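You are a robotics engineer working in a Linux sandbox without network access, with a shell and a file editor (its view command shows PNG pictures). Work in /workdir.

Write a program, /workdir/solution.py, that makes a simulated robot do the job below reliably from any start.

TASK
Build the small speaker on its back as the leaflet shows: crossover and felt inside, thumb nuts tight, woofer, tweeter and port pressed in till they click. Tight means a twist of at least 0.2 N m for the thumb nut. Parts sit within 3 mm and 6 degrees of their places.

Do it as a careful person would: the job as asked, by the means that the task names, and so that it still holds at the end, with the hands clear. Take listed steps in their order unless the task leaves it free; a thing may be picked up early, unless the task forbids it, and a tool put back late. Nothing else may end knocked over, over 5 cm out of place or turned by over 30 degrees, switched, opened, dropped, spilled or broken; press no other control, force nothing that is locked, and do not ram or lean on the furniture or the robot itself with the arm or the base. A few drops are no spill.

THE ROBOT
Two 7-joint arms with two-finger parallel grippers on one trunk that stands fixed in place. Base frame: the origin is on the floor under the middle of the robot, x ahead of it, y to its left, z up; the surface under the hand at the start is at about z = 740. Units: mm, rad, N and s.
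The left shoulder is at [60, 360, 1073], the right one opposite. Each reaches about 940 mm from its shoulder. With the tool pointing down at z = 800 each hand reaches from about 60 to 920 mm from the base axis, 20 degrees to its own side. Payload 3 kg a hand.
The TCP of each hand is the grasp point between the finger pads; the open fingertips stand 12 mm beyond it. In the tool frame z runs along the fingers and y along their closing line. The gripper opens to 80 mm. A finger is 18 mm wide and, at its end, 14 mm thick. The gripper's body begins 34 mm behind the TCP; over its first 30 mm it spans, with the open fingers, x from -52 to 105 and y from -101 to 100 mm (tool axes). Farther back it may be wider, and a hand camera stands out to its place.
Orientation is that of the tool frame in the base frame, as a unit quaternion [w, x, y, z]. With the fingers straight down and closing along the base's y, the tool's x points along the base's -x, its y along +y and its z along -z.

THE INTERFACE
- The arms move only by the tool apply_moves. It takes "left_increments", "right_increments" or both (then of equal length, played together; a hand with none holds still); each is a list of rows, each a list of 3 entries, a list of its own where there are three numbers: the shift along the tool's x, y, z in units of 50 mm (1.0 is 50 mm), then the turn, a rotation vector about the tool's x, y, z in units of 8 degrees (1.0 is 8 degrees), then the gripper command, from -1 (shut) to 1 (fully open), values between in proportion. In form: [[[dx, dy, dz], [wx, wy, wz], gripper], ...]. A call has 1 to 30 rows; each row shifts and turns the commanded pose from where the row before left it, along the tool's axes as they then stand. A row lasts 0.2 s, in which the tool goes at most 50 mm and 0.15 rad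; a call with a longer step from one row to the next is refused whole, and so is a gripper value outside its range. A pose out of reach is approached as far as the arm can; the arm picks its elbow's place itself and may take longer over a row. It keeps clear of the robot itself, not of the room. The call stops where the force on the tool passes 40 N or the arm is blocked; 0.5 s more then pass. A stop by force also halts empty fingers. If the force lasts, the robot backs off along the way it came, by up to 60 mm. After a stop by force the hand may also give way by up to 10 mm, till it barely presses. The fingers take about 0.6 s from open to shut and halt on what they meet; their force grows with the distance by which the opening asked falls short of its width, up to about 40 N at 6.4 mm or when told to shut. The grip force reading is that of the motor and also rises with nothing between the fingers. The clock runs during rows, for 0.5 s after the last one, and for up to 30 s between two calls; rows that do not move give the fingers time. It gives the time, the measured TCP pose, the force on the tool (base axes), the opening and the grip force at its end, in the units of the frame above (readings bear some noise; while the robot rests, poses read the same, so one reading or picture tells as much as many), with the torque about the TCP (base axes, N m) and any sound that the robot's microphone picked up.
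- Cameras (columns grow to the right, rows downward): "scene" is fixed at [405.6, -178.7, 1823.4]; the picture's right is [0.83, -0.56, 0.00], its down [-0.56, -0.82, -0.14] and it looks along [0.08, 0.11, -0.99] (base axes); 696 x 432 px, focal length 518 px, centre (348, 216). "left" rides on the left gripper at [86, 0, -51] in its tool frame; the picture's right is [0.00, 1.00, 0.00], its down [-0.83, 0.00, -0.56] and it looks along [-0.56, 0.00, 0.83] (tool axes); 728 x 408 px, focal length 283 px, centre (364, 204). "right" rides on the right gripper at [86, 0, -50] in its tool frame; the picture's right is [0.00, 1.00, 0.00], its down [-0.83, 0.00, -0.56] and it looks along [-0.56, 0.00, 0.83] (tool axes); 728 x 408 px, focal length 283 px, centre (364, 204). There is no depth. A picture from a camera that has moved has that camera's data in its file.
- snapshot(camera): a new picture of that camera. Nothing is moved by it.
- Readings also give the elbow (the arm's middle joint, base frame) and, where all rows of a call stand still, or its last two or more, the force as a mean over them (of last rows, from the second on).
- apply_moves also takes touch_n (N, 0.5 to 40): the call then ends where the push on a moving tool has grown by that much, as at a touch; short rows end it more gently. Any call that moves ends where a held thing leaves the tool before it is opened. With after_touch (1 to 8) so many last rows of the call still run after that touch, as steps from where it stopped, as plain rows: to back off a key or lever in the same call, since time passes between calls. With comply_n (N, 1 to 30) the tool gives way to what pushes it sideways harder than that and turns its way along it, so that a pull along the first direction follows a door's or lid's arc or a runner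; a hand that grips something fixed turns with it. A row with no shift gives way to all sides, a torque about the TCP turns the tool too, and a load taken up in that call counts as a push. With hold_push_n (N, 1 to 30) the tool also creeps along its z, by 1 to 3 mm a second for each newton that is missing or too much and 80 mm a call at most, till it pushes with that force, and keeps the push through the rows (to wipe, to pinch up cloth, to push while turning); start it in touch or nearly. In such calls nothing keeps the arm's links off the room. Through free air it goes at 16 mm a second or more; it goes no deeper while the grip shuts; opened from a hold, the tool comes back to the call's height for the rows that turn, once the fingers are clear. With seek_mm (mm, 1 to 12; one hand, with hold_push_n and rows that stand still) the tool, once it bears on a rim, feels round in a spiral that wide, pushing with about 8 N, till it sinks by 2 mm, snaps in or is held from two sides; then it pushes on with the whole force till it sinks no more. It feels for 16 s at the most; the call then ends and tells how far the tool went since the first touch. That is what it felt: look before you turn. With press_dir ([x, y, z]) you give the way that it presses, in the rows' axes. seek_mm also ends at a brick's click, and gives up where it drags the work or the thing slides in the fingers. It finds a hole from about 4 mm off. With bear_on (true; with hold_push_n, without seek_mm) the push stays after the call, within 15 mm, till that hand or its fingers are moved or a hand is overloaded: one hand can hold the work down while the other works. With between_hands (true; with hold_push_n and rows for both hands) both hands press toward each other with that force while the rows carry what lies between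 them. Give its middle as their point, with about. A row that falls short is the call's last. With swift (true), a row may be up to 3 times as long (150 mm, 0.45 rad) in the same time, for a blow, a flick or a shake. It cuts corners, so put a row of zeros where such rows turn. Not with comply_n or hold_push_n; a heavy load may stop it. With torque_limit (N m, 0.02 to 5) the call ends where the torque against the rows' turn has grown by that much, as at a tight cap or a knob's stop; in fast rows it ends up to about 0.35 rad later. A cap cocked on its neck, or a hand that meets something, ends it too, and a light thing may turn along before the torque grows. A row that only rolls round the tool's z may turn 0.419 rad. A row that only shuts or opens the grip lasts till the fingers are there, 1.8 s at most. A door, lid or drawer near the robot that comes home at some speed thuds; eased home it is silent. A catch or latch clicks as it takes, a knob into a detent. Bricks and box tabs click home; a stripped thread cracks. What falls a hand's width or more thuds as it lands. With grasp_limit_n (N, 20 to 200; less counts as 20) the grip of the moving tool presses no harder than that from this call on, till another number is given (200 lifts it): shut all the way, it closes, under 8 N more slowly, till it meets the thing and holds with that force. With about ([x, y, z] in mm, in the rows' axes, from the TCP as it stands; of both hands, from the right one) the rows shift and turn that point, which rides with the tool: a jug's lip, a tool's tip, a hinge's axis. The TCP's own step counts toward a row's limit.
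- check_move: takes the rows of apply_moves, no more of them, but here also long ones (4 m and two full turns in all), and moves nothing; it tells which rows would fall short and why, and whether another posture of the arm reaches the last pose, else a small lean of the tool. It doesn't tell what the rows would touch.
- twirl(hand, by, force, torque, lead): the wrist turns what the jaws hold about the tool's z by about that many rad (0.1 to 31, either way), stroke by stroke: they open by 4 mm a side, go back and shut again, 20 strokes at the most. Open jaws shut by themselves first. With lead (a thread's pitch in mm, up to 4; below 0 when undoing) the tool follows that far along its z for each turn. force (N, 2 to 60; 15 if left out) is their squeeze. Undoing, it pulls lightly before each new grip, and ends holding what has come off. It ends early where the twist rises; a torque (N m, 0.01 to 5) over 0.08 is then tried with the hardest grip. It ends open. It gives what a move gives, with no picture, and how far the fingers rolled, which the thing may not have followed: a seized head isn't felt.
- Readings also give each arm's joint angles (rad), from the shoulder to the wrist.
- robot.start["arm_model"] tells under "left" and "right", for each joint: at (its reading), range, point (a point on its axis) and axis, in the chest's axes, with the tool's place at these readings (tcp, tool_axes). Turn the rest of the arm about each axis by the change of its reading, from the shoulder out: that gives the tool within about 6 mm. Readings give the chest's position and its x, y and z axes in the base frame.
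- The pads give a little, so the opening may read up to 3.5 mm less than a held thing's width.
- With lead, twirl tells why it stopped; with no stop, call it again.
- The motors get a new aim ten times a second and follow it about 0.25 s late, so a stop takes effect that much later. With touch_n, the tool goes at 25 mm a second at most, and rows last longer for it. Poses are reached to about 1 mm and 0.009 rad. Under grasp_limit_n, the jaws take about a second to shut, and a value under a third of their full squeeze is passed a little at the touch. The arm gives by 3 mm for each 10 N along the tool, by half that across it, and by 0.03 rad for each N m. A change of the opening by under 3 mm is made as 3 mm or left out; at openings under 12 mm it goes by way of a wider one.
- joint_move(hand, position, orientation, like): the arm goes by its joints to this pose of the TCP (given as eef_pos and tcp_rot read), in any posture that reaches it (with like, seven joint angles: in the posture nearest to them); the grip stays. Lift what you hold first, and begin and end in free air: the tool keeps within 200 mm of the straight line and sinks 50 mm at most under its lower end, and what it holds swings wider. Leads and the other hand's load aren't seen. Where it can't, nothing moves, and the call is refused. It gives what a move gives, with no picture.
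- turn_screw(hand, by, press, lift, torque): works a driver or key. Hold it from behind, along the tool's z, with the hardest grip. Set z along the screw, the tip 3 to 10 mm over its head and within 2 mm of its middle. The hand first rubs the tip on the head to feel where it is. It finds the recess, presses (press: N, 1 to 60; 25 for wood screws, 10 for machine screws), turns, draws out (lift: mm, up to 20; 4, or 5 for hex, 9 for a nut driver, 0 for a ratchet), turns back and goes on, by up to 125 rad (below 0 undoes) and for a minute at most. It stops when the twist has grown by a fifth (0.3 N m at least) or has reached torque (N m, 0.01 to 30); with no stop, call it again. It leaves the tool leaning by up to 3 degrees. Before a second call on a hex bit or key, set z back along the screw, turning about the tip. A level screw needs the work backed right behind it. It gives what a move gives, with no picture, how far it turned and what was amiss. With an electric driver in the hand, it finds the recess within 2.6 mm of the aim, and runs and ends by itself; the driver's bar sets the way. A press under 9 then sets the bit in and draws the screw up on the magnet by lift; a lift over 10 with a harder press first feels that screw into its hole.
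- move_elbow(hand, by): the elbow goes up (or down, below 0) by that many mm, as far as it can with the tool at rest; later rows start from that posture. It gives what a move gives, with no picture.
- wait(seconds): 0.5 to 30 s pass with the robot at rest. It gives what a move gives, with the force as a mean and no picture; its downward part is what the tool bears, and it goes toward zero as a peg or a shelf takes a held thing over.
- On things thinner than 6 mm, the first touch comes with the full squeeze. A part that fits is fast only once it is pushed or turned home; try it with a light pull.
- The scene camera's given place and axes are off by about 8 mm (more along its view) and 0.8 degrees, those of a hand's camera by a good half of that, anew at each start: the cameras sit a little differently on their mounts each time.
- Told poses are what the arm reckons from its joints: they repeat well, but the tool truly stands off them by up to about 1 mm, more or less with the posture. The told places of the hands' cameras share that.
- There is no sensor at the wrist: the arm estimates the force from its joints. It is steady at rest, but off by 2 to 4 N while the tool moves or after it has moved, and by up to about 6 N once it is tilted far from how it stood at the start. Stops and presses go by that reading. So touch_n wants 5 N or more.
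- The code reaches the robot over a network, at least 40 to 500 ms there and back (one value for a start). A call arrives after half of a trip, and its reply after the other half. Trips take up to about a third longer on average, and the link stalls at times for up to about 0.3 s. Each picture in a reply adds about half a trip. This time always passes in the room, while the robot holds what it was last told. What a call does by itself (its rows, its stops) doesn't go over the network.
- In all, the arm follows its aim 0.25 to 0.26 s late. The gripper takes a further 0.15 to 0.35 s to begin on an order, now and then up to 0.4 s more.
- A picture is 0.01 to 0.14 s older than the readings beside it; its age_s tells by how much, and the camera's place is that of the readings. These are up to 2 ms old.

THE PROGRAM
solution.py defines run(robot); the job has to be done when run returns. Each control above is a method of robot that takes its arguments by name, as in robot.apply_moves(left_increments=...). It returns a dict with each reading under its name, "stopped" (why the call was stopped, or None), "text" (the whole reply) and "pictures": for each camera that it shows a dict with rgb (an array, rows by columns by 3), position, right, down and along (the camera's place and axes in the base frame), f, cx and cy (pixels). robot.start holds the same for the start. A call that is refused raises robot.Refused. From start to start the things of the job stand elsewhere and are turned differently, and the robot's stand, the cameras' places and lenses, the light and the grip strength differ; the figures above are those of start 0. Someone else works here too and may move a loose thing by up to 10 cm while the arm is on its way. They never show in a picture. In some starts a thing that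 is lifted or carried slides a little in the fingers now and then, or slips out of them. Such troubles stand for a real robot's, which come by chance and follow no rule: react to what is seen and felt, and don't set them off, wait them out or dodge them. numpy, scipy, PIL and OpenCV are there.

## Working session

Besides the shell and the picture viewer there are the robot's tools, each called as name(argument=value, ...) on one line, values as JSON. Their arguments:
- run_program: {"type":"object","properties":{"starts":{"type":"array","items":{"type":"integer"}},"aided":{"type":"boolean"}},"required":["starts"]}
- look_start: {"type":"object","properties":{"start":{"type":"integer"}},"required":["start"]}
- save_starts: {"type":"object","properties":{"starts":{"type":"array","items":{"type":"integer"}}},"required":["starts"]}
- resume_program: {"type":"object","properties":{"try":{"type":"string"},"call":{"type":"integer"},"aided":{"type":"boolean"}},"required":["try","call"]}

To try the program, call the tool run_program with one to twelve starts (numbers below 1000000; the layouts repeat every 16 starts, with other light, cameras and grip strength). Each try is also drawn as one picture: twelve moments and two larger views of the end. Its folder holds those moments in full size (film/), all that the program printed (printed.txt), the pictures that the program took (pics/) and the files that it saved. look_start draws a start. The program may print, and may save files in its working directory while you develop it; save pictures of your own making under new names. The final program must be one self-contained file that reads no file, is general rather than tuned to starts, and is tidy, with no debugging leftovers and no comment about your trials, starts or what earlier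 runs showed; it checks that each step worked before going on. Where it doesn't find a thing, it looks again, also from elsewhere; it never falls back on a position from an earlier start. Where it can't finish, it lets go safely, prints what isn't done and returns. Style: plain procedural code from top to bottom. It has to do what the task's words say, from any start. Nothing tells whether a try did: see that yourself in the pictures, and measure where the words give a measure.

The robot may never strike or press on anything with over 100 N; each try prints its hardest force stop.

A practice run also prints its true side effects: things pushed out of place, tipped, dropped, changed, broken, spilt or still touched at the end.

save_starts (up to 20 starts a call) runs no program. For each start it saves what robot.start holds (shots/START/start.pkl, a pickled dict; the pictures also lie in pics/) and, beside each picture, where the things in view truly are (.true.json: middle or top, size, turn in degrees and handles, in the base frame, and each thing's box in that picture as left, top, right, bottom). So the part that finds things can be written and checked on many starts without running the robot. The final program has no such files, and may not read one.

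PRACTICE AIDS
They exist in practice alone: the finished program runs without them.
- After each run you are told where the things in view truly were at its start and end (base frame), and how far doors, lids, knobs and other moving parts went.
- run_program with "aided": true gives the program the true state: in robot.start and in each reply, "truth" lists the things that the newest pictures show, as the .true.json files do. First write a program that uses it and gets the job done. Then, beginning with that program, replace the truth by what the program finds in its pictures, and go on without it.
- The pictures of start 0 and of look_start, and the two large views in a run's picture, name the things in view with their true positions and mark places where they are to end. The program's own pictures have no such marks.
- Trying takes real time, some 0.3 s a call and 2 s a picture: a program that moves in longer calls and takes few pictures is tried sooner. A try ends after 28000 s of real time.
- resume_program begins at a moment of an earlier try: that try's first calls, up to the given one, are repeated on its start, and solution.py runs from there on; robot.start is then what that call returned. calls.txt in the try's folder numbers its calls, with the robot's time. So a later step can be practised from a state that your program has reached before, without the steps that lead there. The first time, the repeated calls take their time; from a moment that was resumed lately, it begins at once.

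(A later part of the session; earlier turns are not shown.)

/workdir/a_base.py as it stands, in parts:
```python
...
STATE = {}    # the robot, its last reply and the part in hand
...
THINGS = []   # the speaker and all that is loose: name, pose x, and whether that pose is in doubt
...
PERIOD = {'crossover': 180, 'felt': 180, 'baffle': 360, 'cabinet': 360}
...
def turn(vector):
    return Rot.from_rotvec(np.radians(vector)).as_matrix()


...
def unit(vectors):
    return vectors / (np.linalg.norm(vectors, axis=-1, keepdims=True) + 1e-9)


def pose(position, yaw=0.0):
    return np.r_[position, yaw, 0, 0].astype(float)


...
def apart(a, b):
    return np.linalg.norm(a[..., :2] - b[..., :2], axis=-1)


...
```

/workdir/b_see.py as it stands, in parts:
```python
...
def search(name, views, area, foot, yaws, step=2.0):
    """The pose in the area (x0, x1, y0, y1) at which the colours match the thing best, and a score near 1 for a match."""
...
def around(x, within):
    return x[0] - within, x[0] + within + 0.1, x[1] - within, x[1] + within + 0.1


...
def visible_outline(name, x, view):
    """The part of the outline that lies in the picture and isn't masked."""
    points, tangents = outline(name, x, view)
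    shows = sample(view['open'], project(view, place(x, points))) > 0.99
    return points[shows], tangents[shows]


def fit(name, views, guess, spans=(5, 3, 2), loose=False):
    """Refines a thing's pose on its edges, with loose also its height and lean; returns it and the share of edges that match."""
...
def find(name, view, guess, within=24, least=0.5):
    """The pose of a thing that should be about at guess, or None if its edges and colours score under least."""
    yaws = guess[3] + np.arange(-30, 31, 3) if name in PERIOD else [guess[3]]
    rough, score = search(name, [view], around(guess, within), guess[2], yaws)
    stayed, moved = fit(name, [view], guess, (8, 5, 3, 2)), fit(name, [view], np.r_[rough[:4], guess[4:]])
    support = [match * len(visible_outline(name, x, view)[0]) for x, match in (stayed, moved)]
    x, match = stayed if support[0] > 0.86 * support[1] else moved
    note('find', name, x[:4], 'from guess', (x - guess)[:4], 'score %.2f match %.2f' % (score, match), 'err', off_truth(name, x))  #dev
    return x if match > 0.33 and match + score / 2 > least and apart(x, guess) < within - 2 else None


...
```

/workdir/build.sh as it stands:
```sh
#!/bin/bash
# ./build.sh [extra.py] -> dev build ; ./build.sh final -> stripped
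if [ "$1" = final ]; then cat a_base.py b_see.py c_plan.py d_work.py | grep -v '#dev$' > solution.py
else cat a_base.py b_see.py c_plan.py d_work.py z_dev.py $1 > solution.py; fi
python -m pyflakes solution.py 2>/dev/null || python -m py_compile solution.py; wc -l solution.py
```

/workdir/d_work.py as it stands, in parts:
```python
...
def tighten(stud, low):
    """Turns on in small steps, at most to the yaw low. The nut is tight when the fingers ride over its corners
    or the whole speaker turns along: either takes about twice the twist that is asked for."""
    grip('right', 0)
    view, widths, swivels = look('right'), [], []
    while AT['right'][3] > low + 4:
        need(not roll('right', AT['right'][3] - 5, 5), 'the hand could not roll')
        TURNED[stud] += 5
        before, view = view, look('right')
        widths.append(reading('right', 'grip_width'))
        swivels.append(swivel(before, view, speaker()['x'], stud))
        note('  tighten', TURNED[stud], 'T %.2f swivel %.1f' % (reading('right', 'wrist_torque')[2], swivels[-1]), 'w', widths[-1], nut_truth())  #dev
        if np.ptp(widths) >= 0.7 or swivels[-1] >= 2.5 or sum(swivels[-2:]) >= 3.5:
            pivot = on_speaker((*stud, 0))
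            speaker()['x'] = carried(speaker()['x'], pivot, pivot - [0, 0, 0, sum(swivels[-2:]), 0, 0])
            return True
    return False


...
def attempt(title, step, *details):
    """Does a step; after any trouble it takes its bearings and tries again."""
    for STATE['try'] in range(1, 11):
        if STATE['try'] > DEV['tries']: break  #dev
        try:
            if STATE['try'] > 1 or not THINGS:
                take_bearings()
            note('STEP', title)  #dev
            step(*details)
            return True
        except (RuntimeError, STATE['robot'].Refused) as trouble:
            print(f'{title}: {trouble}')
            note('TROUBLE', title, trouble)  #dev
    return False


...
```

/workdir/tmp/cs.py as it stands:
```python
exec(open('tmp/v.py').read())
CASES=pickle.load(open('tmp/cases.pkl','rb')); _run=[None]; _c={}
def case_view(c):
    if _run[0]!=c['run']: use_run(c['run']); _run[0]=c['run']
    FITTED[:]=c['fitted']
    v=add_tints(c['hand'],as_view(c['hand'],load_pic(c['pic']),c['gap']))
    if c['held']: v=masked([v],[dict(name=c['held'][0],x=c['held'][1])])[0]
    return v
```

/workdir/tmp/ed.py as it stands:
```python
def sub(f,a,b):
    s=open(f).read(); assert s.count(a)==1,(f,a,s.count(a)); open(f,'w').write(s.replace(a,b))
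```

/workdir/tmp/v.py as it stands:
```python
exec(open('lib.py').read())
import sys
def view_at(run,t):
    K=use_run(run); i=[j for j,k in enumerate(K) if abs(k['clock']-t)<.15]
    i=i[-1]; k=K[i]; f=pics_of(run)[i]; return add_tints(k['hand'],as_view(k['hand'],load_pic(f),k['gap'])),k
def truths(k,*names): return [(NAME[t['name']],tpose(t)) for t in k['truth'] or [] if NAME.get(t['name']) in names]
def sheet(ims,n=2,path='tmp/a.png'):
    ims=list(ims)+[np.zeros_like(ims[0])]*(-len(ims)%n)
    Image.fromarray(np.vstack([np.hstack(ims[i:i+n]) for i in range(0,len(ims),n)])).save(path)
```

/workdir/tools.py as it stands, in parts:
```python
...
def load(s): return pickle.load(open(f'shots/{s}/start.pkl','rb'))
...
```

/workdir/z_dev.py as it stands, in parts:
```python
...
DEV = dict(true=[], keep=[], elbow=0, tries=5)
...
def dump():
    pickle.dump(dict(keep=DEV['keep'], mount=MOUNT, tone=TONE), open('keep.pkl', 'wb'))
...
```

View /workdir/tmp/a.png

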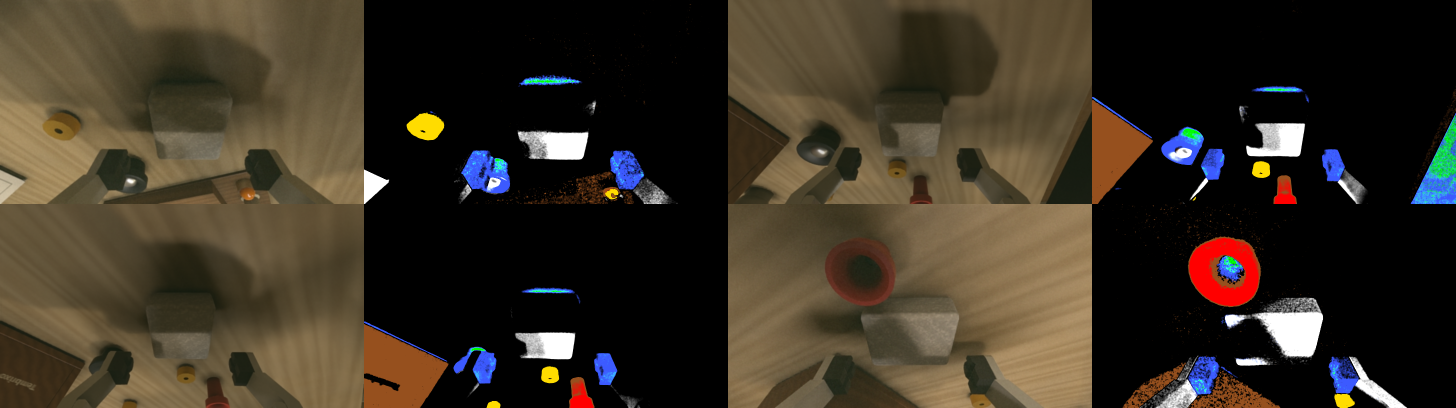

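```bash
cd /workdir && cat > tmp/t13.py <<'E'
exec(open('tmp/cs.py').read())
import time
R=[]; dice=np.random.default_rng(int(sys.argv[1])); t0=time.time()
for j,c in enumerate(CASES):
    if c['kind']!='find' or j%2!=int(sys.argv[1]) or c['tilt']>3 or apart(c['guess'],c['true'])>12: continue
    if not (c['name']=='felt' or c['held'] or j%6<2 and c['name'] in ('cabinet','baffle','crossover')): continue
    n=c['name']; v=case_view(c); THINGS[:]=[dict(name='cabinet',x=c['cab'][0] if c['cab'] else pose([0,0,740]))]
    for off in 0,1:
        g=c['guess']+pose([*unit(dice.normal(size=2))*off*dice.uniform(3,12),0],off*dice.normal()*2*(n in PERIOD))
        rough,score=search(n,[v],around(g,24),g[2],g[3]+np.arange(-30,31,3) if n in PERIOD else [g[3]])
        starts=[g,np.r_[rough[:4],0,0]]+[g+pose(turn([0,0,g[3]+a])@[7,0,0]) for a in range(0,360,45)]
        F=[fit(n,[v],s,(8,5,3,2)) for s in starts]
        R.append((n,bool(c['held']),off,score,np.array([(apart(x,c['true']),m,m*len(visible_outline(n,x,v)[0])) for x,m in F])))
    if time.time()-t0>540: break
print(len(R),time.time()-t0)
pickle.dump(R,open('tmp/r13_%s.pkl'%sys.argv[1],'wb'))
E
(python tmp/t13.py 0 & python tmp/t13.py 1; wait); cat > tmp/t14.py <<'E'
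import pickle,numpy as np
R=sum((pickle.load(open('tmp/r13_%d.pkl'%i,'rb')) for i in (0,1)),[])
def pick(A,idx,w):
    A=A[idx]; s=A[:,2]*w; s[0]=A[0,2]; return A[s.argmax()]
rules={'2':lambda s,A:pick(A,[0,1],min(.86,.3+s)),'diag':lambda s,A:pick(A,[0,1,3,5,7,9],min(.86,.3+s)),'axis':lambda s,A:pick(A,[0,1,2,4,6,8],min(.86,.3+s)),'all':lambda s,A:pick(A,list(range(10)),min(.86,.3+s)),'all.75':lambda s,A:pick(A,list(range(10)),np.clip(.3+s,.72,.86))}
for key in sorted({r[:3] for r in R}):
    out=[]
    for nm,f in rules.items():
        bad=none=0; N=0
        for r in R:
            if r[:3]!=key: continue
            s=r[3]; x=f(s,r[4]); N+=1
            if not(x[1]>.33 and x[1]+s/2>.5): none+=1
            elif x[0]>3.2: bad+=1
        out.append(f'{nm}: {bad}/{none}')
    print(key,N,' | '.join(out))
E
python tmp/t14.py
```

```text
402 458.60135674476624
414 479.9930534362793
('baffle', False, 0) 65 2: 1/0 | diag: 0/0 | axis: 0/0 | all: 0/0 | all.75: 0/0
('baffle', False, 1) 65 2: 0/1 | diag: 0/0 | axis: 0/0 | all: 0/0 | all.75: 0/0
('baffle', True, 0) 126 2: 0/0 | diag: 0/0 | axis: 0/0 | all: 0/0 | all.75: 0/0
('baffle', True, 1) 126 2: 14/9 | diag: 6/3 | axis: 4/2 | all: 4/0 | all.75: 4/0
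('cabinet', False, 0) 58 2: 0/0 | diag: 0/0 | axis: 0/0 | all: 0/0 | all.75: 0/0
('cabinet', False, 1) 58 2: 0/0 | diag: 0/0 | axis: 0/0 | all: 0/0 | all.75: 0/0
('cabinet', True, 0) 70 2: 0/0 | diag: 0/0 | axis: 0/0 | all: 0/0 | all.75: 0/0
('cabinet', True, 1) 70 2: 28/11 | diag: 25/6 | axis: 26/3 | all: 22/3 | all.75: 16/2
('crossover', False, 0) 19 2: 0/0 | diag: 0/0 | axis: 0/0 | all: 0/0 | all.75: 0/0
('crossover', False, 1) 19 2: 0/0 | diag: 0/0 | axis: 0/0 | all: 0/0 | all.75: 0/0
('felt', False, 0) 70 2: 0/0 | diag: 0/0 | axis: 0/0 | all: 0/0 | all.75: 0/0
('felt', False, 1) 70 2: 10/3 | diag: 2/1 | axis: 4/1 | all: 3/1 | all.75: 2/0
```

```bash
cd /workdir && python - <<'E'
import sys; sys.path.insert(0,'tmp')
from ed import sub
sub('b_see.py', '''    stayed, moved = fit(name, [view], guess, (8, 5, 3, 2)), fit(name, [view], np.r_[rough[:4], guess[4:]])
    support = [match * len(visible_outline(name, x, view)[0]) for x, match in (stayed, moved)]
    x, match = stayed if support[0] > 0.86 * support[1] else moved
''', '''    nearby = [guess + pose(turn([0, 0, guess[3] + a]) @ [7, 0, 0]) for a in range(0, 360, 45) if name in PERIOD]
    fits = [fit(name, [view], start, (8, 5, 3, 2)) for start in (guess, np.r_[rough[:4], guess[4:]], *nearby)]
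    support = np.array([match * len(visible_outline(name, x, view)[0]) for x, match in fits])
    support[1:] *= min(0.86, 0.3 + score)
    x, match = fits[support.argmax()]
''')
sub('b_see.py', '''or None if its edges and colours score under least."""''', '''or None if its edges and colours score under least.
    The less clear its colours are, the better its edges have to match elsewhere to show that it has moved."""''')
E
./build.sh
```

```text
1561 solution.py
```

```bash
cd /workdir && sed -i 's/tries=5/tries=10/' z_dev.py && ./build.sh
```

```text
1561 solution.py
```

run_program(starts=[112,115,121,124,125,126,116,119,113,117], aided=true)

```text
start 112: the program ran to its end; ended at 1297 s after 785 calls; force stops 0; side effects: none; picture: runs/036_start112/film.png
truly, at the start (base frame, mm): speaker cabinet middle [621.0, -91.0, 789.0], turned -89.0 degrees; crossover board middle [608.0, 63.0, 754.0], turned 95.0 degrees; felt block middle [777.0, 34.0, 753.0], turned -25.0 degrees; baffle board middle [713.0, -259.0, 766.0], turned -102.0 degrees; woofer middle [779.0, -108.0, 759.0], turned -8.0 degrees; tweeter middle [688.0, 144.0, 752.0], turned -95.0 degrees; port tube middle [375.0, 70.0, 758.0], turned 104.0 degrees; thumb nut middle [699.0, 58.0, 747.0], turned 177.0 degrees; thumb nut middle [491.0, -257.0, 747.0], turned -178.0 degrees; thumb nut middle [478.0, -179.0, 747.0], turned -108.0 degrees; thumb nut middle [566.0, -258.0, 747.0], turned 108.0 degrees; metal valve middle [703.0, 245.0, 779.0], turned -90.0 degrees; short glass valve middle [641.0, 305.0, 788.0], turned -90.0 degrees; lamp lens middle [572.0, 234.0, 754.0], turned -90.0 degrees; transformer module middle [765.0, 245.0, 780.0], turned -90.0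 degrees; transformer module middle [703.0, 305.0, 775.0], turned -90.0 degrees
truly, at the end (base frame, mm): speaker cabinet middle [618.0, -91.0, 789.0], turned -93.0 degrees; baffle board middle [612.0, -90.0, 822.0], turned -93.0 degrees; woofer middle [568.0, -88.0, 816.0], turned 16.0 degrees; tweeter middle [670.0, -93.0, 823.0], turned 151.0 degrees; port tube middle [624.0, -91.0, 817.0], turned 46.0 degrees; thumb nut middle [697.0, -47.0, 834.0], turned -137.0 degrees; thumb nut middle [693.0, -141.0, 834.0], turned -137.0 degrees; thumb nut middle [527.0, -134.0, 834.0], turned -49.0 degrees; thumb nut middle [531.0, -40.0, 834.0], turned 133.0 degrees; baffle rest middle [692.0, -255.0, 751.0], turned -102.0 degrees; control knob middle [572.0, 375.0, 754.0], turned -90.0 degrees; control knob middle [572.0, 328.0, 754.0], turned -90.0 degrees; short glass valve middle [641.0, 305.0, 788.0], turned -90.0 degrees; control knob middle [572.0, 281.0, 754.0], turned -90.0 degrees; lamp lens middle [572.0, 234.0, 754.0], turned -90.0 degrees; short glass valve middle [703.0, 365.0, 788.0], turned -90.0 degrees
crossover: the right hand did not get through: stopped in row 4 (right hand): the held thing left the tool; the commanded pose is now the measured one
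felt: the felt sits badly in the fingers
The speaker is built.

start 115: the program ran to its end; ended at 1045 s after 668 calls; force stops 0; side effects: none; picture: runs/036_start115/film.png
truly, at the start (base frame, mm): speaker cabinet middle [782.0, -142.0, 789.0], turned 74.0 degrees; crossover board middle [867.0, 5.0, 754.0], turned -108.0 degrees; felt block middle [568.0, -18.0, 753.0], turned -88.0 degrees; baffle board middle [782.0, -316.0, 766.0], turned -91.0 degrees; woofer middle [680.0, 96.0, 759.0], turned 10.0 degrees; tweeter middle [773.0, 104.0, 752.0], turned -50.0 degrees; port tube middle [556.0, -121.0, 758.0], turned 68.0 degrees; thumb nut middle [519.0, 72.0, 747.0], turned 9.0 degrees; thumb nut middle [736.0, 8.0, 747.0], turned -153.0 degrees; thumb nut middle [643.0, -315.0, 747.0], turned 44.0 degrees; thumb nut middle [578.0, -378.0, 747.0], turned -93.0 degrees; short glass valve middle [741.0, 255.0, 788.0], turned -90.0 degrees; lamp lens middle [672.0, 184.0, 754.0], turned -90.0 degrees; control knob middle [672.0, 231.0, 754.0], turned -90.0 degrees; metal valve middle [803.0, 195.0, 779.0], turned -90.0 degrees; control knob middle [672.0, 278.0, 754.0], turned -90.0 degrees
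truly, at the end (base frame, mm): speaker cabinet middle [676.0, -151.0, 789.0], turned 65.0 degrees; baffle board middle [681.0, -152.0, 822.0], turned 65.0 degrees; woofer middle [721.0, -171.0, 816.0], turned -50.0 degrees; tweeter middle [628.0, -128.0, 823.0], turned -180.0 degrees; port tube middle [670.0, -147.0, 817.0], turned 13.0 degrees; thumb nut middle [625.0, -76.0, 834.0], turned 25.0 degrees; thumb nut middle [776.0, -145.0, 834.0], turned 174.0 degrees; thumb nut middle [586.0, -161.0, 834.0], turned 82.0 degrees; thumb nut middle [737.0, -230.0, 834.0], turned -25.0 degrees; baffle rest middle [761.0, -316.0, 751.0], turned -91.0 degrees; control knob middle [672.0, 325.0, 754.0], turned -90.0 degrees; control knob middle [672.0, 278.0, 754.0], turned -90.0 degrees; control knob middle [672.0, 231.0, 754.0], turned -90.0 degrees; short glass valve middle [741.0, 255.0, 788.0], turned -90.0 degrees; lamp lens middle [672.0, 184.0, 754.0], turned -90.0 degrees
The speaker is built.

start 121: the program ran to its end; ended at 1227 s after 774 calls; force stops 0; side effects: none; picture: runs/036_start121/film.png
truly, at the start (base frame, mm): speaker cabinet middle [637.0, -109.0, 789.0], turned -88.0 degrees; crossover board middle [473.0, -139.0, 754.0], turned 80.0 degrees; felt block middle [562.0, 50.0, 753.0], turned 156.0 degrees; baffle board middle [687.0, -306.0, 766.0], turned -90.0 degrees; woofer middle [769.0, 56.0, 759.0], turned -74.0 degrees; tweeter middle [823.0, 164.0, 752.0], turned -135.0 degrees; port tube middle [450.0, 47.0, 758.0], turned 4.0 degrees; thumb nut middle [779.0, -119.0, 747.0], turned 152.0 degrees; thumb nut middle [675.0, 49.0, 747.0], turned -10.0 degrees; thumb nut middle [468.0, -286.0, 747.0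], turned -61.0 degrees; thumb nut middle [764.0, -207.0, 747.0], turned -31.0 degrees; short glass valve middle [641.0, 305.0, 788.0], turned -90.0 degrees; lamp lens middle [572.0, 234.0, 754.0], turned -90.0 degrees; control knob middle [572.0, 281.0, 754.0], turned -90.0 degrees; metal valve middle [703.0, 245.0, 779.0], turned -90.0 degrees; control knob middle [572.0, 328.0, 754.0], turned -90.0 degrees
truly, at the end (base frame, mm): speaker cabinet middle [616.0, -120.0, 789.0], turned -102.0 degrees; baffle board middle [609.0, -118.0, 822.0], turned -101.0 degrees; woofer middle [566.0, -110.0, 816.0], turned -120.0 degrees; tweeter middle [666.0, -130.0, 823.0], turned 178.0 degrees; port tube middle [621.0, -121.0, 817.0], turned -52.0 degrees; thumb nut middle [519.0, -148.0, 834.0], turned -144.0 degrees; thumb nut middle [538.0, -56.0, 834.0], turned 94.0 degrees; thumb nut middle [700.0, -89.0, 834.0], turned -12.0 degrees; thumb nut middle [682.0, -182.0, 834.0], turned 25.0 degrees; baffle rest middle [665.0, -306.0, 751.0], turned -90.0 degrees; control knob middle [572.0, 375.0, 754.0], turned -90.0 degrees; control knob middle [572.0, 328.0, 754.0], turned -90.0 degrees; short glass valve middle [641.0, 305.0, 788.0], turned -90.0 degrees; control knob middle [572.0, 281.0, 754.0], turned -90.0 degrees; lamp lens middle [572.0, 234.0, 754.0], turned -90.0 degrees; short glass valve middle [703.0, 365.0, 788.0], turned -90.0 degrees
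thumb nut 1: the nut is not where it was
The speaker is built.

start 124: the program ran to its end; ended at 1238 s after 713 calls; force stops 0; side effects: none; picture: runs/036_start124/film.png
truly, at the start (base frame, mm): speaker cabinet middle [665.0, -125.0, 789.0], turned -90.0 degrees; crossover board middle [426.0, 12.0, 754.0], turned -139.0 degrees; felt block middle [568.0, 28.0, 753.0], turned -84.0 degrees; baffle board middle [699.0, -303.0, 766.0], turned -103.0 degrees; woofer middle [688.0, 95.0, 759.0], turned -50.0 degrees; tweeter middle [913.0, 114.0, 752.0], turned -144.0 degrees; port tube middle [772.0, 22.0, 758.0], turned 25.0 degrees; thumb nut middle [578.0, -309.0, 747.0], turned 80.0 degrees; thumb nut middle [496.0, -158.0, 747.0], turned 160.0 degrees; thumb nut middle [533.0, -308.0, 747.0], turned -164.0 degrees; thumb nut middle [469.0, -248.0, 747.0], turned 178.0 degrees; metal valve middle [703.0, 195.0, 779.0], turned -90.0 degrees; short glass valve middle [641.0, 255.0, 788.0], turned -90.0 degrees; transformer module middle [765.0, 195.0, 780.0], turned -90.0 degrees; tall glass valve middle [765.0, 255.0, 802.0], turned -90.0 degrees; transformer module middle [703.0, 255.0, 775.0], turned -90.0 degrees
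truly, at the end (base frame, mm): speaker cabinet middle [663.0, -115.0, 789.0], turned -109.0 degrees; baffle board middle [657.0, -112.0, 822.0], turned -108.0 degrees; woofer middle [615.0, -99.0, 816.0], turned -114.0 degrees; tweeter middle [712.0, -131.0, 823.0], turned -118.0 degrees; port tube middle [668.0, -116.0, 817.0], turned -83.0 degrees; thumb nut middle [594.0, -42.0, 834.0], turned 116.0 degrees; thumb nut middle [564.0, -131.0, 834.0], turned 175.0 degrees; thumb nut middle [751.0, -95.0, 834.0], turned -116.0 degrees; thumb nut middle [721.0, -184.0, 834.0], turned -146.0 degrees; baffle rest middle [678.0, -298.0, 751.0], turned -103.0 degrees; control knob middle [572.0, 325.0, 754.0], turned -90.0 degrees; control knob middle [572.0, 278.0, 754.0], turned -90.0 degrees; short glass valve middle [641.0, 255.0, 788.0], turned -90.0 degrees; control knob middle [572.0, 231.0, 754.0], turned -90.0 degrees; short glass valve middle [703.0, 315.0, 788.0], turned -90.0 degrees; lamp lens middle [572.0, 184.0, 754.0], turned -90.0 degrees
felt: the felt is not where it was
The speaker is built.

start 125: the program ran to its end; ended at 1263 s after 728 calls; force stops 0; side effects: none; picture: runs/036_start125/film.png
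truly, at the start (base frame, mm): speaker cabinet middle [656.0, -84.0, 789.0], turned -97.0 degrees; crossover board middle [634.0, 120.0, 754.0], turned 161.0 degrees; felt block middle [763.0, 45.0, 753.0], turned -101.0 degrees; baffle board middle [631.0, -268.0, 766.0], turned -103.0 degrees; woofer middle [411.0, 86.0, 759.0], turned -173.0 degrees; tweeter middle [871.0, 176.0, 752.0], turned 89.0 degrees; port tube middle [524.0, 56.0, 758.0], turned -106.0 degrees; thumb nut middle [415.0, -83.0, 747.0], turned -171.0 degrees; thumb nut middle [472.0, -75.0, 747.0], turned 44.0 degrees; thumb nut middle [807.0, -71.0, 747.0], turned 86.0 degrees; thumb nut middle [430.0, -163.0, 747.0], turned 3.0 degrees; metal valve middle [703.0, 245.0, 779.0], turned -90.0 degrees; short glass valve middle [641.0, 305.0, 788.0], turned -90.0 degrees; transformer module middle [765.0, 245.0, 780.0], turned -90.0 degrees; tall glass valve middle [765.0, 305.0, 802.0], turned -90.0 degrees; transformer module middle [703.0, 305.0, 775.0], turned -90.0 degrees
truly, at the end (base frame, mm): speaker cabinet middle [599.0, -83.0, 789.0], turned -122.0 degrees; baffle board middle [594.0, -79.0, 822.0], turned -122.0 degrees; woofer middle [556.0, -56.0, 816.0], turned 105.0 degrees; tweeter middle [643.0, -110.0, 823.0], turned 23.0 degrees; port tube middle [604.0, -85.0, 817.0], turned -112.0 degrees; thumb nut middle [547.0, 4.0, 834.0], turned -167.0 degrees; thumb nut middle [689.0, -83.0, 834.0], turned 105.0 degrees; thumb nut middle [498.0, -76.0, 834.0], turned 122.0 degrees; thumb nut middle [640.0, -163.0, 834.0], turned 17.0 degrees; baffle rest middle [610.0, -263.0, 751.0], turned -103.0 degrees; control knob middle [572.0, 375.0, 754.0], turned -90.0 degrees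; control knob middle [572.0, 328.0, 754.0], turned -90.0 degrees; short glass valve middle [641.0, 305.0, 788.0], turned -90.0 degrees; control knob middle [572.0, 281.0, 754.0], turned -90.0 degrees; lamp lens middle [572.0, 234.0, 754.0], turned -90.0 degrees; short glass valve middle [703.0, 365.0, 788.0], turned -90.0 degrees
crossover: the nut is not where it was
The speaker is built.

start 126: the program ran to its end; ended at 871 s after 599 calls; force stops 0; side effects: none; picture: runs/036_start126/film.png
truly, at the start (base frame, mm): speaker cabinet middle [668.0, -210.0, 789.0], turned -90.0 degrees; crossover board middle [655.0, -67.0, 754.0], turned -95.0 degrees; felt block middle [757.0, -62.0, 753.0], turned -71.0 degrees; baffle board middle [690.0, -405.0, 766.0], turned -80.0 degrees; woofer middle [628.0, 40.0, 759.0], turned 59.0 degrees; tweeter middle [718.0, 29.0, 752.0], turned 140.0 degrees; port tube middle [428.0, -44.0, 758.0], turned 75.0 degrees; thumb nut middle [503.0, -285.0, 747.0], turned 118.0 degrees; thumb nut middle [481.0, -64.0, 747.0], turned 119.0 degrees; thumb nut middle [448.0, -419.0, 747.0], turned 108.0 degrees; thumb nut middle [438.0, -202.0, 747.0], turned 89.0 degrees; short glass valve middle [641.0, 205.0, 788.0], turned -90.0 degrees; metal valve middle [703.0, 145.0, 779.0], turned -90.0 degrees; tall glass valve middle [765.0, 205.0, 802.0], turned -90.0 degrees; transformer module middle [703.0, 205.0, 775.0], turned -90.0 degrees; lamp lens middle [572.0, 134.0, 754.0], turned -90.0 degrees
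truly, at the end (base frame, mm): speaker cabinet middle [666.0, -206.0, 789.0], turned -105.0 degrees; crossover board middle [705.0, -216.0, 770.0], turned -105.0 degrees; felt block middle [618.0, -194.0, 765.0], turned -104.0 degrees; baffle board middle [661.0, -205.0, 822.0], turned -105.0 degrees; woofer middle [618.0, -194.0, 816.0], turned 9.0 degrees; tweeter middle [717.0, -220.0, 823.0], turned 80.0 degrees; port tube middle [672.0, -208.0, 817.0], turned 21.0 degrees; thumb nut middle [752.0, -180.0, 834.0], turned 175.0 degrees; thumb nut middle [568.0, -229.0, 834.0], turned 158.0 degrees; thumb nut middle [728.0, -271.0, 834.0], turned 165.0 degrees; thumb nut middle [592.0, -138.0, 834.0], turned 120.0 degrees; baffle rest middle [669.0, -409.0, 751.0], turned -80.0 degrees; control knob middle [572.0, 275.0, 754.0], turned -90.0 degrees; control knob middle [572.0, 228.0, 754.0], turned -90.0 degrees; short glass valve middle [641.0, 205.0, 788.0], turned -90.0 degrees; preamp chassis middle [650.0, 505.0, 792.0], turned -90.0 degrees
The speaker is built.

start 116: the program ran to its end; ended at 1341 s after 710 calls; force stops 0; side effects: none; picture: runs/036_start116/film.png
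truly, at the start (base frame, mm): speaker cabinet middle [643.0, -86.0, 789.0], turned -85.0 degrees; crossover board middle [795.0, -139.0, 754.0], turned -100.0 degrees; felt block middle [718.0, 126.0, 753.0], turned -162.0 degrees; baffle board middle [591.0, -308.0, 766.0], turned -85.0 degrees; woofer middle [435.0, 44.0, 759.0], turned -49.0 degrees; tweeter middle [625.0, 104.0, 752.0], turned -32.0 degrees; port tube middle [698.0, 49.0, 758.0], turned 72.0 degrees; thumb nut middle [542.0, -202.0, 747.0], turned -136.0 degrees; thumb nut middle [787.0, 12.0, 747.0], turned 137.0 degrees; thumb nut middle [409.0, -174.0, 747.0], turned -169.0 degrees; thumb nut middle [459.0, -37.0, 747.0], turned 14.0 degrees; short glass valve middle [641.0, 305.0, 788.0], turned -90.0 degrees; metal valve middle [703.0, 245.0, 779.0], turned -90.0 degrees; transformer module middle [703.0, 305.0, 775.0], turned -90.0 degrees; tall glass valve middle [765.0, 305.0, 802.0], turned -90.0 degrees; baffle rest middle [570.0, -310.0, 751.0], turned -85.0 degrees
truly, at the end (base frame, mm): speaker cabinet middle [637.0, -77.0, 789.0], turned -104.0 degrees; baffle board middle [631.0, -74.0, 822.0], turned -104.0 degrees; woofer middle [588.0, -64.0, 816.0], turned -108.0 degrees; tweeter middle [687.0, -89.0, 823.0], turned -81.0 degrees; port tube middle [642.0, -77.0, 817.0], turned 133.0 degrees; thumb nut middle [562.0, -9.0, 834.0], turned -118.0 degrees; thumb nut middle [539.0, -101.0, 834.0], turned 112.0 degrees; thumb nut middle [700.0, -141.0, 834.0], turned -142.0 degrees; thumb nut middle [723.0, -50.0, 834.0], turned 85.0 degrees; baffle rest middle [570.0, -310.0, 751.0], turned -85.0 degrees; control knob middle [572.0, 375.0, 754.0], turned -90.0 degrees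; control knob middle [572.0, 328.0, 754.0], turned -90.0 degrees; short glass valve middle [641.0, 305.0, 788.0], turned -90.0 degrees; control knob middle [572.0, 281.0, 754.0], turned -90.0 degrees; lamp lens middle [572.0, 234.0, 754.0], turned -90.0 degrees; short glass valve middle [703.0, 365.0, 788.0], turned -90.0 degrees
thumb nut 1: the nut is not where it was
The speaker is built.

start 119: the program ran to its end; ended at 1215 s after 682 calls; force stops 0; side effects: none; picture: runs/036_start119/film.png
truly, at the start (base frame, mm): speaker cabinet middle [673.0, -62.0, 789.0], turned -82.0 degrees; crossover board middle [437.0, -51.0, 754.0], turned 80.0 degrees; felt block middle [918.0, 185.0, 753.0], turned 72.0 degrees; baffle board middle [596.0, -236.0, 766.0], turned -89.0 degrees; woofer middle [725.0, 80.0, 759.0], turned 51.0 degrees; tweeter middle [519.0, -6.0, 752.0], turned -109.0 degrees; port tube middle [440.0, 116.0, 758.0], turned 91.0 degrees; thumb nut middle [459.0, 68.0, 747.0], turned 108.0 degrees; thumb nut middle [601.0, 104.0, 747.0], turned -140.0 degrees; thumb nut middle [754.0, -309.0, 747.0], turned -116.0 degrees; thumb nut middle [677.0, -416.0, 747.0], turned -22.0 degrees; baffle rest middle [574.0, -236.0, 751.0], turned -89.0 degrees; short glass valve middle [641.0, 305.0, 788.0], turned -90.0 degrees; metal valve middle [703.0, 245.0, 779.0], turned -90.0 degrees; lamp lens middle [572.0, 234.0, 754.0], turned -90.0 degrees; control knob middle [572.0, 281.0, 754.0], turned -90.0 degrees
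truly, at the end (base frame, mm): speaker cabinet middle [675.0, -55.0, 789.0], turned -90.0 degrees; felt block middle [626.0, -54.0, 765.0], turned 90.0 degrees; baffle board middle [669.0, -55.0, 822.0], turned -90.0 degrees; woofer middle [625.0, -55.0, 816.0], turned 116.0 degrees; tweeter middle [727.0, -56.0, 823.0], turned -64.0 degrees; port tube middle [681.0, -55.0, 817.0], turned 40.0 degrees; thumb nut middle [586.0, -101.0, 834.0], turned 90.0 degrees; thumb nut middle [753.0, -8.0, 834.0], turned -119.0 degrees; thumb nut middle [587.0, -7.0, 834.0], turned -52.0 degrees; thumb nut middle [752.0, -102.0, 834.0], turned 39.0 degrees; baffle rest middle [574.0, -236.0, 751.0], turned -89.0 degrees; control knob middle [572.0, 375.0, 754.0], turned -90.0 degrees; control knob middle [572.0, 328.0, 754.0], turned -90.0 degrees; short glass valve middle [641.0, 305.0, 788.0], turned -90.0 degrees; control knob middle [572.0, 281.0, 754.0], turned -90.0 degrees; lamp lens middle [572.0, 234.0, 754.0], turned -90.0 degrees
crossover: the crossover is not where it was
The speaker is built.

start 113: the program ran to its end; ended at 1278 s after 644 calls; force stops 1, the hardest at 40 N; side effects: none; picture: runs/036_start113/film.png
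truly, at the start (base frame, mm): speaker cabinet middle [725.0, -220.0, 789.0], turned -91.0 degrees; crossover board middle [500.0, -131.0, 754.0], turned -111.0 degrees; felt block middle [848.0, -83.0, 753.0], turned -93.0 degrees; baffle board middle [773.0, -375.0, 766.0], turned -87.0 degrees; woofer middle [741.0, -36.0, 759.0], turned 60.0 degrees; tweeter middle [744.0, 56.0, 752.0], turned 80.0 degrees; port tube middle [592.0, 65.0, 758.0], turned 73.0 degrees; thumb nut middle [881.0, 53.0, 747.0], turned 37.0 degrees; thumb nut middle [577.0, -182.0, 747.0], turned -57.0 degrees; thumb nut middle [830.0, -485.0, 747.0], turned -113.0 degrees; thumb nut middle [536.0, -281.0, 747.0], turned -15.0 degrees; short glass valve middle [741.0, 205.0, 788.0], turned -90.0 degrees; lamp lens middle [672.0, 134.0, 754.0], turned -90.0 degrees; control knob middle [672.0, 181.0, 754.0], turned -90.0 degrees; metal valve middle [803.0, 145.0, 779.0], turned -90.0 degrees; control knob middle [672.0, 228.0, 754.0], turned -90.0 degrees
truly, at the end (base frame, mm): speaker cabinet middle [733.0, -223.0, 789.0], turned -106.0 degrees; baffle board middle [727.0, -221.0, 822.0], turned -106.0 degrees; woofer middle [685.0, -208.0, 816.0], turned 18.0 degrees; tweeter middle [783.0, -237.0, 823.0], turned -26.0 degrees; port tube middle [739.0, -224.0, 817.0], turned 17.0 degrees; thumb nut middle [634.0, -243.0, 834.0], turned 91.0 degrees; thumb nut middle [660.0, -153.0, 834.0], turned 6.0 degrees; thumb nut middle [820.0, -199.0, 834.0], turned 11.0 degrees; thumb nut middle [794.0, -290.0, 834.0], turned 30.0 degrees; baffle rest middle [752.0, -376.0, 751.0], turned -87.0 degrees; control knob middle [672.0, 275.0, 754.0], turned -90.0 degrees; control knob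 middle [672.0, 228.0, 754.0], turned -90.0 degrees; control knob middle [672.0, 181.0, 754.0], turned -90.0 degrees; short glass valve middle [741.0, 205.0, 788.0], turned -90.0 degrees; preamp chassis middle [750.0, 505.0, 792.0], turned -90.0 degrees
The speaker is built.

start 117: the program ran to its end; ended at 1090 s after 658 calls; force stops 0; side effects: none; picture: runs/036_start117/film.png
truly, at the start (base frame, mm): speaker cabinet middle [679.0, -117.0, 789.0], turned -96.0 degrees; crossover board middle [488.0, 18.0, 754.0], turned -119.0 degrees; felt block middle [710.0, 99.0, 753.0], turned 174.0 degrees; baffle board middle [642.0, -293.0, 766.0], turned -91.0 degrees; woofer middle [597.0, 120.0, 759.0], turned -95.0 degrees; tweeter middle [810.0, 97.0, 752.0], turned 166.0 degrees; port tube middle [449.0, -155.0, 758.0], turned -29.0 degrees; thumb nut middle [562.0, -1.0, 747.0], turned 31.0 degrees; thumb nut middle [780.0, -2.0, 747.0], turned 85.0 degrees; thumb nut middle [378.0, -235.0, 747.0], turned 170.0 degrees; thumb nut middle [509.0, -177.0, 747.0], turned 131.0 degrees; baffle rest middle [621.0, -293.0, 751.0], turned -91.0 degrees; short glass valve middle [641.0, 305.0, 788.0], turned -90.0 degrees; lamp lens middle [572.0, 234.0, 754.0], turned -90.0 degrees; metal valve middle [703.0, 245.0, 779.0], turned -90.0 degrees; control knob middle [572.0, 281.0, 754.0], turned -90.0 degrees
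truly, at the end (base frame, mm): speaker cabinet middle [677.0, -110.0, 789.0], turned -110.0 degrees; baffle board middle [671.0, -108.0, 822.0], turned -110.0 degrees; woofer middle [629.0, -92.0, 816.0], turned -170.0 degrees; tweeter middle [725.0, -128.0, 823.0], turned 111.0 degrees; port tube middle [682.0, -112.0, 817.0], turned -78.0 degrees; thumb nut middle [610.0, -35.0, 834.0], turned 92.0 degrees; thumb nut middle [577.0, -124.0, 834.0], turned -169.0 degrees; thumb nut middle [765.0, -92.0, 834.0], turned -141.0 degrees; thumb nut middle [733.0, -181.0, 834.0], turned 164.0 degrees; baffle rest middle [621.0, -293.0, 751.0], turned -91.0 degrees; short glass valve middle [641.0, 305.0, 788.0], turned -90.0 degrees; lamp lens middle [572.0, 234.0, 754.0], turned -90.0 degrees; transformer module middle [703.0, 305.0, 775.0], turned -90.0 degrees; valve rack middle [670.0, 305.0, 750.0], turned -90.0 degrees; metal valve middle [703.0, 245.0, 779.0], turned -90.0 degrees; tall glass valve middle [765.0, 305.0, 802.0], turned -90.0 degrees
woofer: the woofer is not where it was
The speaker is built.
```

```bash
cd /workdir && grep -h "passed its limit\|leant" runs/036_start113/trace.txt | sed -e 's/ elb .*\] \[[^]]*\] / /' | cut -c1-260; for r in runs/036*; do grep -hE "MOVED|leant|ELBOW" $r/log.txt | grep -vE "MOVED (speaker|baffle board)" | cut -c1-120 | head -3 | sed "s/^/${r: -3} /"; done; cat > tmp/nuts.py <<'E'
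import re,sys,glob,numpy as np
for run in sorted(glob.glob(sys.argv[1])):
    out=[];cur=[]
    for l in list(open(run+'/log.txt'))+['0 STEP']:
        m=re.search(r'tighten (\S+) T (\S+) swivel (\S+) w (\S+) .*foot (\S+) .* rel (\S+)',l)
        if m: cur.append([float(v) for v in m.groups()])
        if 'STEP' in l and cur:
            A=np.array(cur); cur=[]
            out.append('%d n%d T%.2f>%.2f sw%.1f dw%.1f z%.0f'%(A[-1,0],len(A),A[0,1],A[:,1].max(),A[-2:,2].sum(),np.ptp(A[:,3]),A[-1,4]))
    print(run[-3:],' | '.join(out))
E
python tmp/nuts.py 'runs/036*'
```

```text
 233.6 right 3 {'hold_push_n': 8, 'seek_mm': 4} [ 734.4 -217.4  821.4  -91.8   -0.    -0. ] F [-2.6, -1.1, 3.6] T [0.19, -0.66, 0.09] w 60.5 42.2 stopped in row 3 (right hand): the force on the tool passed its limit at 40 N (the readings are from after the sto
112  111.0    MOVED crossover board [594.  96. 882.] -> [629.  55. 754.] yaw 109.0 99.0 tilt 0 hands [ 430.   380.2 1048.9] 
112  481.4    MOVED thumb nut [ 491. -257.  892.] -> [ 566. -258.  747.] yaw -179.0 108.0 tilt 0 hands [ 430.1  379.8 1050.2
113  637.4    MOVED thumb nut [ 802. -266.  834.] -> [ 800. -272.  834.] yaw 40.0 38.0 tilt 0 hands [ 430.1  378.9 1049.2] [
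113  707.8    MOVED thumb nut [ 608. -399.  893.] -> [ 799. -271.  834.] yaw -53.0 39.0 tilt 0 hands [ 430.1  378.9 1049.2] 
113  912.3    MOVED thumb nut [ 811. -176.  834.] -> [ 647. -151.  834.] yaw 19.0 13.0 tilt 0 hands [607.3 -25.2 946. ] [ 57
115  752.2    MOVED felt block [ 721. -163.  765.] -> [ 722. -169.  765.] yaw -110.0 -113.0 tilt 0 hands [ 430.4  380.2 1050
115  775.9    MOVED thumb nut [736.   8. 892.] -> [ 739. -229.  834.] yaw -153.0 -24.0 tilt 0 hands [ 430.5  380.2 1050.2] [
116  288.3    MOVED thumb nut [ 409. -174.  747.] -> [ 473. -201.  747.] yaw -169.0 -167.0 tilt 0 hands [ 430.4  380.2 1050.
116  742.5    MOVED thumb nut [ 720. -130.  834.] -> [ 716. -136.  834.] yaw -130.0 -132.0 tilt 0 hands [ 430.2  380.  1050.
116  950.0    MOVED felt block [589. -72. 765.] -> [587. -62. 765.] yaw -99.0 -103.0 tilt 0 hands [ 430.1  380.  1050.1] [72
117  353.2    MOVED felt block [ 630. -108.  765.] -> [ 633. -102.  765.] yaw 81.0 78.0 tilt 0 hands [ 429.2  378.5 1050.8] 
117  521.0    MOVED thumb nut [ 747. -174.  834.] -> [ 743. -179.  834.] yaw 171.0 169.0 tilt 0 hands [ 429.4  378.7 1050.6]
117  549.8    MOVED thumb nut [ 378. -234.  892.] -> [ 742. -180.  834.] yaw 179.0 169.0 tilt 0 hands [ 429.3  378.6 1050.6]
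119   70.0    MOVED crossover board [437. -51. 754.] -> [460.   4. 754.] yaw 80.0 84.0 tilt 0 hands [ 429.8  379.9 1050. ] [
119  340.2    MOVED crossover board [712. -55. 770.] -> [711. -49. 770.] yaw 98.0 100.0 tilt 0 hands [ 429.6  379.8 1050.1] 
119  516.6    MOVED felt block [622. -63. 765.] -> [625. -53. 765.] yaw 100.0 96.0 tilt 0 hands [ 429.8  379.6 1050. ] [755.
121  275.7    MOVED thumb nut [ 468. -286.  747.] -> [ 518. -215.  747.] yaw -61.0 -62.0 tilt 0 hands [ 430.4  379.9 1050.2]
121  406.1    MOVED crossover board [ 657. -111.  770.] -> [ 653. -104.  770.] yaw 91.0 93.0 tilt 0 hands [ 430.1  380.3 104
121  406.1    MOVED felt block [ 566. -113.  765.] -> [ 562. -108.  765.] yaw -90.0 -88.0 tilt 0 hands [ 430.1  380.3 1049.9
124  152.5    MOVED felt block [504.  36. 753.] -> [564.  14. 753.] yaw -39.0 -40.0 tilt 0 hands [ 429.3  380.  1050.1] [504
124  433.4    MOVED crossover board [ 709. -129.  770.] -> [ 706. -123.  770.] yaw -91.0 -90.0 tilt 0 hands [ 429.7  379.9 1
124  440.7    MOVED crossover board [ 706. -123.  770.] -> [ 710. -130.  770.] yaw -89.0 -93.0 tilt 0 hands [ 429.9  379.7 1
125   71.6    MOVED thumb nut [472. -75. 747.] -> [440. -16. 747.] yaw 44.0 49.0 tilt 0 hands [ 430.3  380.3 1050. ] [471.8 
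125  681.7    MOVED crossover board [646. -91. 770.] -> [643. -97. 770.] yaw 75.0 72.0 tilt 0 hands [ 430.6  381.1 1051.5] [
125  681.7    MOVED thumb nut [ 669. -146.  834.] -> [ 664. -153.  834.] yaw 34.0 31.0 tilt 0 hands [ 430.6  381.1 1051.5] [
126  473.1    MOVED thumb nut [ 742. -259.  834.] -> [ 738. -264.  834.] yaw 174.0 172.0 tilt 0 hands [ 430.1  380.3 1049.7]
126  500.0    MOVED thumb nut [ 586. -149.  834.] -> [ 738. -264.  834.] yaw 127.0 172.0 tilt 0 hands [ 430.1  380.3 1049.7]
126  500.0    MOVED thumb nut [ 503. -284.  893.] -> [ 586. -149.  834.] yaw 116.0 127.0 tilt 0 hands [ 430.1  380.3 1049.7]
112 2205 n18 T0.04>0.30 sw0.0 dw1.0 z827 | 2205 n18 T-0.13>0.51 sw1.0 dw1.0 z827 | 2205 n18 T0.00>0.53 sw0.0 dw1.0 z827 | 2210 n19 T-0.20>0.38 sw0.5 dw1.3 z827
113 2200 n17 T0.04>0.35 sw4.0 dw0.0 z827 | 2180 n13 T-0.06>0.40 sw3.0 dw0.0 z827 | 2215 n20 T0.06>0.52 sw0.5 dw1.2 z827 | 2195 n16 T0.14>0.59 sw7.0 dw0.4 z827
115 2210 n19 T0.23>0.58 sw3.0 dw0.0 z827 | 2205 n18 T0.02>0.58 sw0.0 dw1.0 z827 | 2205 n18 T0.17>0.78 sw3.5 dw0.5 z827 | 2195 n16 T0.03>0.45 sw0.5 dw1.1 z827
116 2190 n15 T-0.04>0.36 sw3.5 dw0.2 z827 | 2215 n20 T-0.04>0.63 sw3.5 dw0.4 z827 | 2200 n17 T0.02>0.54 sw6.5 dw0.4 z827 | 2225 n22 T0.09>0.55 sw1.5 dw1.1 z827
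117 2205 n18 T-0.03>0.42 sw4.5 dw0.4 z827 | 2195 n16 T0.04>0.56 sw2.5 dw0.8 z827 | 2200 n17 T0.10>0.49 sw4.0 dw0.2 z827 | 2190 n15 T0.05>0.39 sw0.5 dw0.8 z827
119 2195 n16 T0.08>0.32 sw5.0 dw0.0 z827 | 2200 n17 T-0.12>0.46 sw3.0 dw0.3 z827 | 2215 n20 T-0.10>0.37 sw0.5 dw1.2 z827 | 2205 n18 T0.14>0.64 sw0.0 dw1.2 z827
121 2325 n42 T-0.23>0.39 sw0.0 dw0.7 z827 | 2190 n15 T-0.14>0.42 sw4.0 dw0.7 z827 | 2215 n20 T-0.11>0.75 sw1.0 dw1.5 z827 | 2215 n20 T-0.02>0.44 sw1.0 dw1.5 z827
124 2225 n22 T0.01>0.22 sw0.0 dw0.7 z827 | 2205 n18 T0.02>0.43 sw4.0 dw0.4 z827 | 2220 n21 T0.20>0.43 sw6.5 dw0.0 z827 | 2205 n18 T-0.02>0.49 sw0.0 dw0.7 z827
125 2205 n18 T-0.18>0.33 sw3.5 dw0.0 z827 | 2215 n20 T-0.17>0.22 sw4.5 dw0.0 z827 | 2220 n21 T-0.14>0.23 sw5.5 dw0.0 z827 | 2210 n19 T-0.07>0.32 sw4.5 dw0.4 z827
126 2200 n17 T-0.05>0.34 sw3.5 dw0.4 z827 | 2205 n18 T0.01>0.61 sw3.0 dw0.4 z827 | 2205 n18 T-0.11>0.43 sw2.0 dw1.1 z827 | 2225 n22 T0.07>0.43 sw1.0 dw1.1 z827
```

```bash
cd /workdir && cat > tmp/nuts2.py <<'E'
import re,sys,glob,numpy as np
np.set_printoptions(precision=2,suppress=True,linewidth=250)
for run in sorted(glob.glob(sys.argv[1])):
    cur=[];k=0
    for l in list(open(run+'/log.txt'))+['0 STEP']:
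        m=re.search(r'tighten (\S+) T (\S+) swivel (\S+) w (\S+) .*foot (\S+) .* yaw (\S+) . rel (\S+)',l)
        if m: cur.append([float(v) for v in m.groups()])
        if 'STEP' in l and cur:
            A=np.array(cur); cur=[]; k+=1
            if sys.argv[2]=='all' or str(k) in sys.argv[2]:
                rel=-np.unwrap(A[:,6],period=360); rel-=rel[0]
                print(run[-3:],k,'\n T',(A[-16:,1]*100).astype(int),'\n rel',rel[-16:].astype(int),'\n w',A[-16:,3],'\n yaw',(A[-16:,5]-A[0,5]).astype(int))
E
python tmp/nuts2.py 'runs/036_start124' 13; python tmp/nuts2.py 'runs/036_start121' 1; python tmp/nuts2.py 'runs/036_start119' 1; python tmp/nuts2.py 'runs/036_start112' 1
```

```text
124 1 
 T [  1  -1   2  -3 -16   0  13  11  17  19  22   5  15  16  -9   8] 
 rel [31 36 41 43 48 54 60 64 69 74 78 82 82 82 83 82] 
 w [23.8 23.8 23.8 23.8 23.8 23.8 23.8 23.8 23.8 23.8 23.8 23.8 24.1 24.1 23.8 23.4] 
 yaw [ 1  1  1  1  1  2  2  2  2  2  1  1  1  0  0 -1]
124 3 
 T [ 2  6  4  3  5 11  7  5 16 15 19 40 43 40 28 28] 
 rel [25 30 35 40 45 50 55 60 65 69 74 78 82 87 88 89] 
 w [22.4 22.4 22.4 22.4 22.4 22.4 22.4 22.4 22.4 22.4 22.4 22.4 22.4 22.4 22.4 22.4] 
 yaw [ 0  0  0  0  0  0  0  0  0  0  0  0  0  0 -3 -7]
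121 1 
 T [ -3  -3  -3 -19 -14  -7 -10 -10  -6  -2  17  39  12   8  15 -31] 
 rel [134 140 145 150 154 159 164 169 174 178 183 187 187 188 188 187] 
 w [23.8 23.8 23.8 23.8 23.8 23.8 23.8 23.8 23.8 23.8 23.8 23.8 24.1 24.1 23.8 23.4] 
 yaw [ 2  2  2  2  1  1  1  1  1  0  0  0  0  0  0 -1]
119 1 
 T [  8   7  -3 -10  -1   2   7  -1   1  16  17  22  31  32  27  22] 
 rel [ 0  5 10 15 20 25 30 35 40 45 50 55 59 64 67 68] 
 w [22.5 22.5 22.5 22.5 22.5 22.5 22.5 22.5 22.5 22.5 22.5 22.5 22.5 22.5 22.5 22.5] 
 yaw [ 0  0  0  0  0  0  0  0  0  0  0  0  0  0 -1 -5]
112 1 
 T [-22 -14 -21   5 -21 -18  -4   6  -6  -3   0  14  22  13  30  -7] 
 rel [10 15 20 25 30 35 40 46 50 55 60 64 68 71 72 72] 
 w [22.6 22.6 22.6 22.6 22.6 22.6 22.6 22.6 22.6 22.6 22.6 22.6 22.6 22.6 23.2 23.6] 
 yaw [ 0  0  0  0  0  0  0  0  0  0  0  0  0 -1 -1 -1]
```

```bash
cd /workdir && python - <<'E'
import sys; sys.path.insert(0,'tmp')
from ed import sub
sub('d_work.py', "if np.ptp(widths) >= 0.7 or", "if widths[-1] - min(widths) > 0.65 or")
sub('d_work.py', '''The nut is tight when the fingers ride over its corners
    or the whole speaker turns along: either takes about twice the twist that is asked for."""''', '''The nut is tight when its flats force the fingers apart
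    or the whole speaker turns along: either takes about twice the twist that is asked for."""''')
sub('d_work.py', '''    for STATE['try'] in range(1, 11):
        if STATE['try'] > DEV['tries']: break  #dev
        try:
            if STATE['try'] > 1 or not THINGS:
''', '''    for number in range(1, 11):
        if number > DEV['tries']: break  #dev
        STATE['try'] = number
        try:
            if number > 1 or not THINGS:
''')
E
./build.sh
```

```text
1562 solution.py
```

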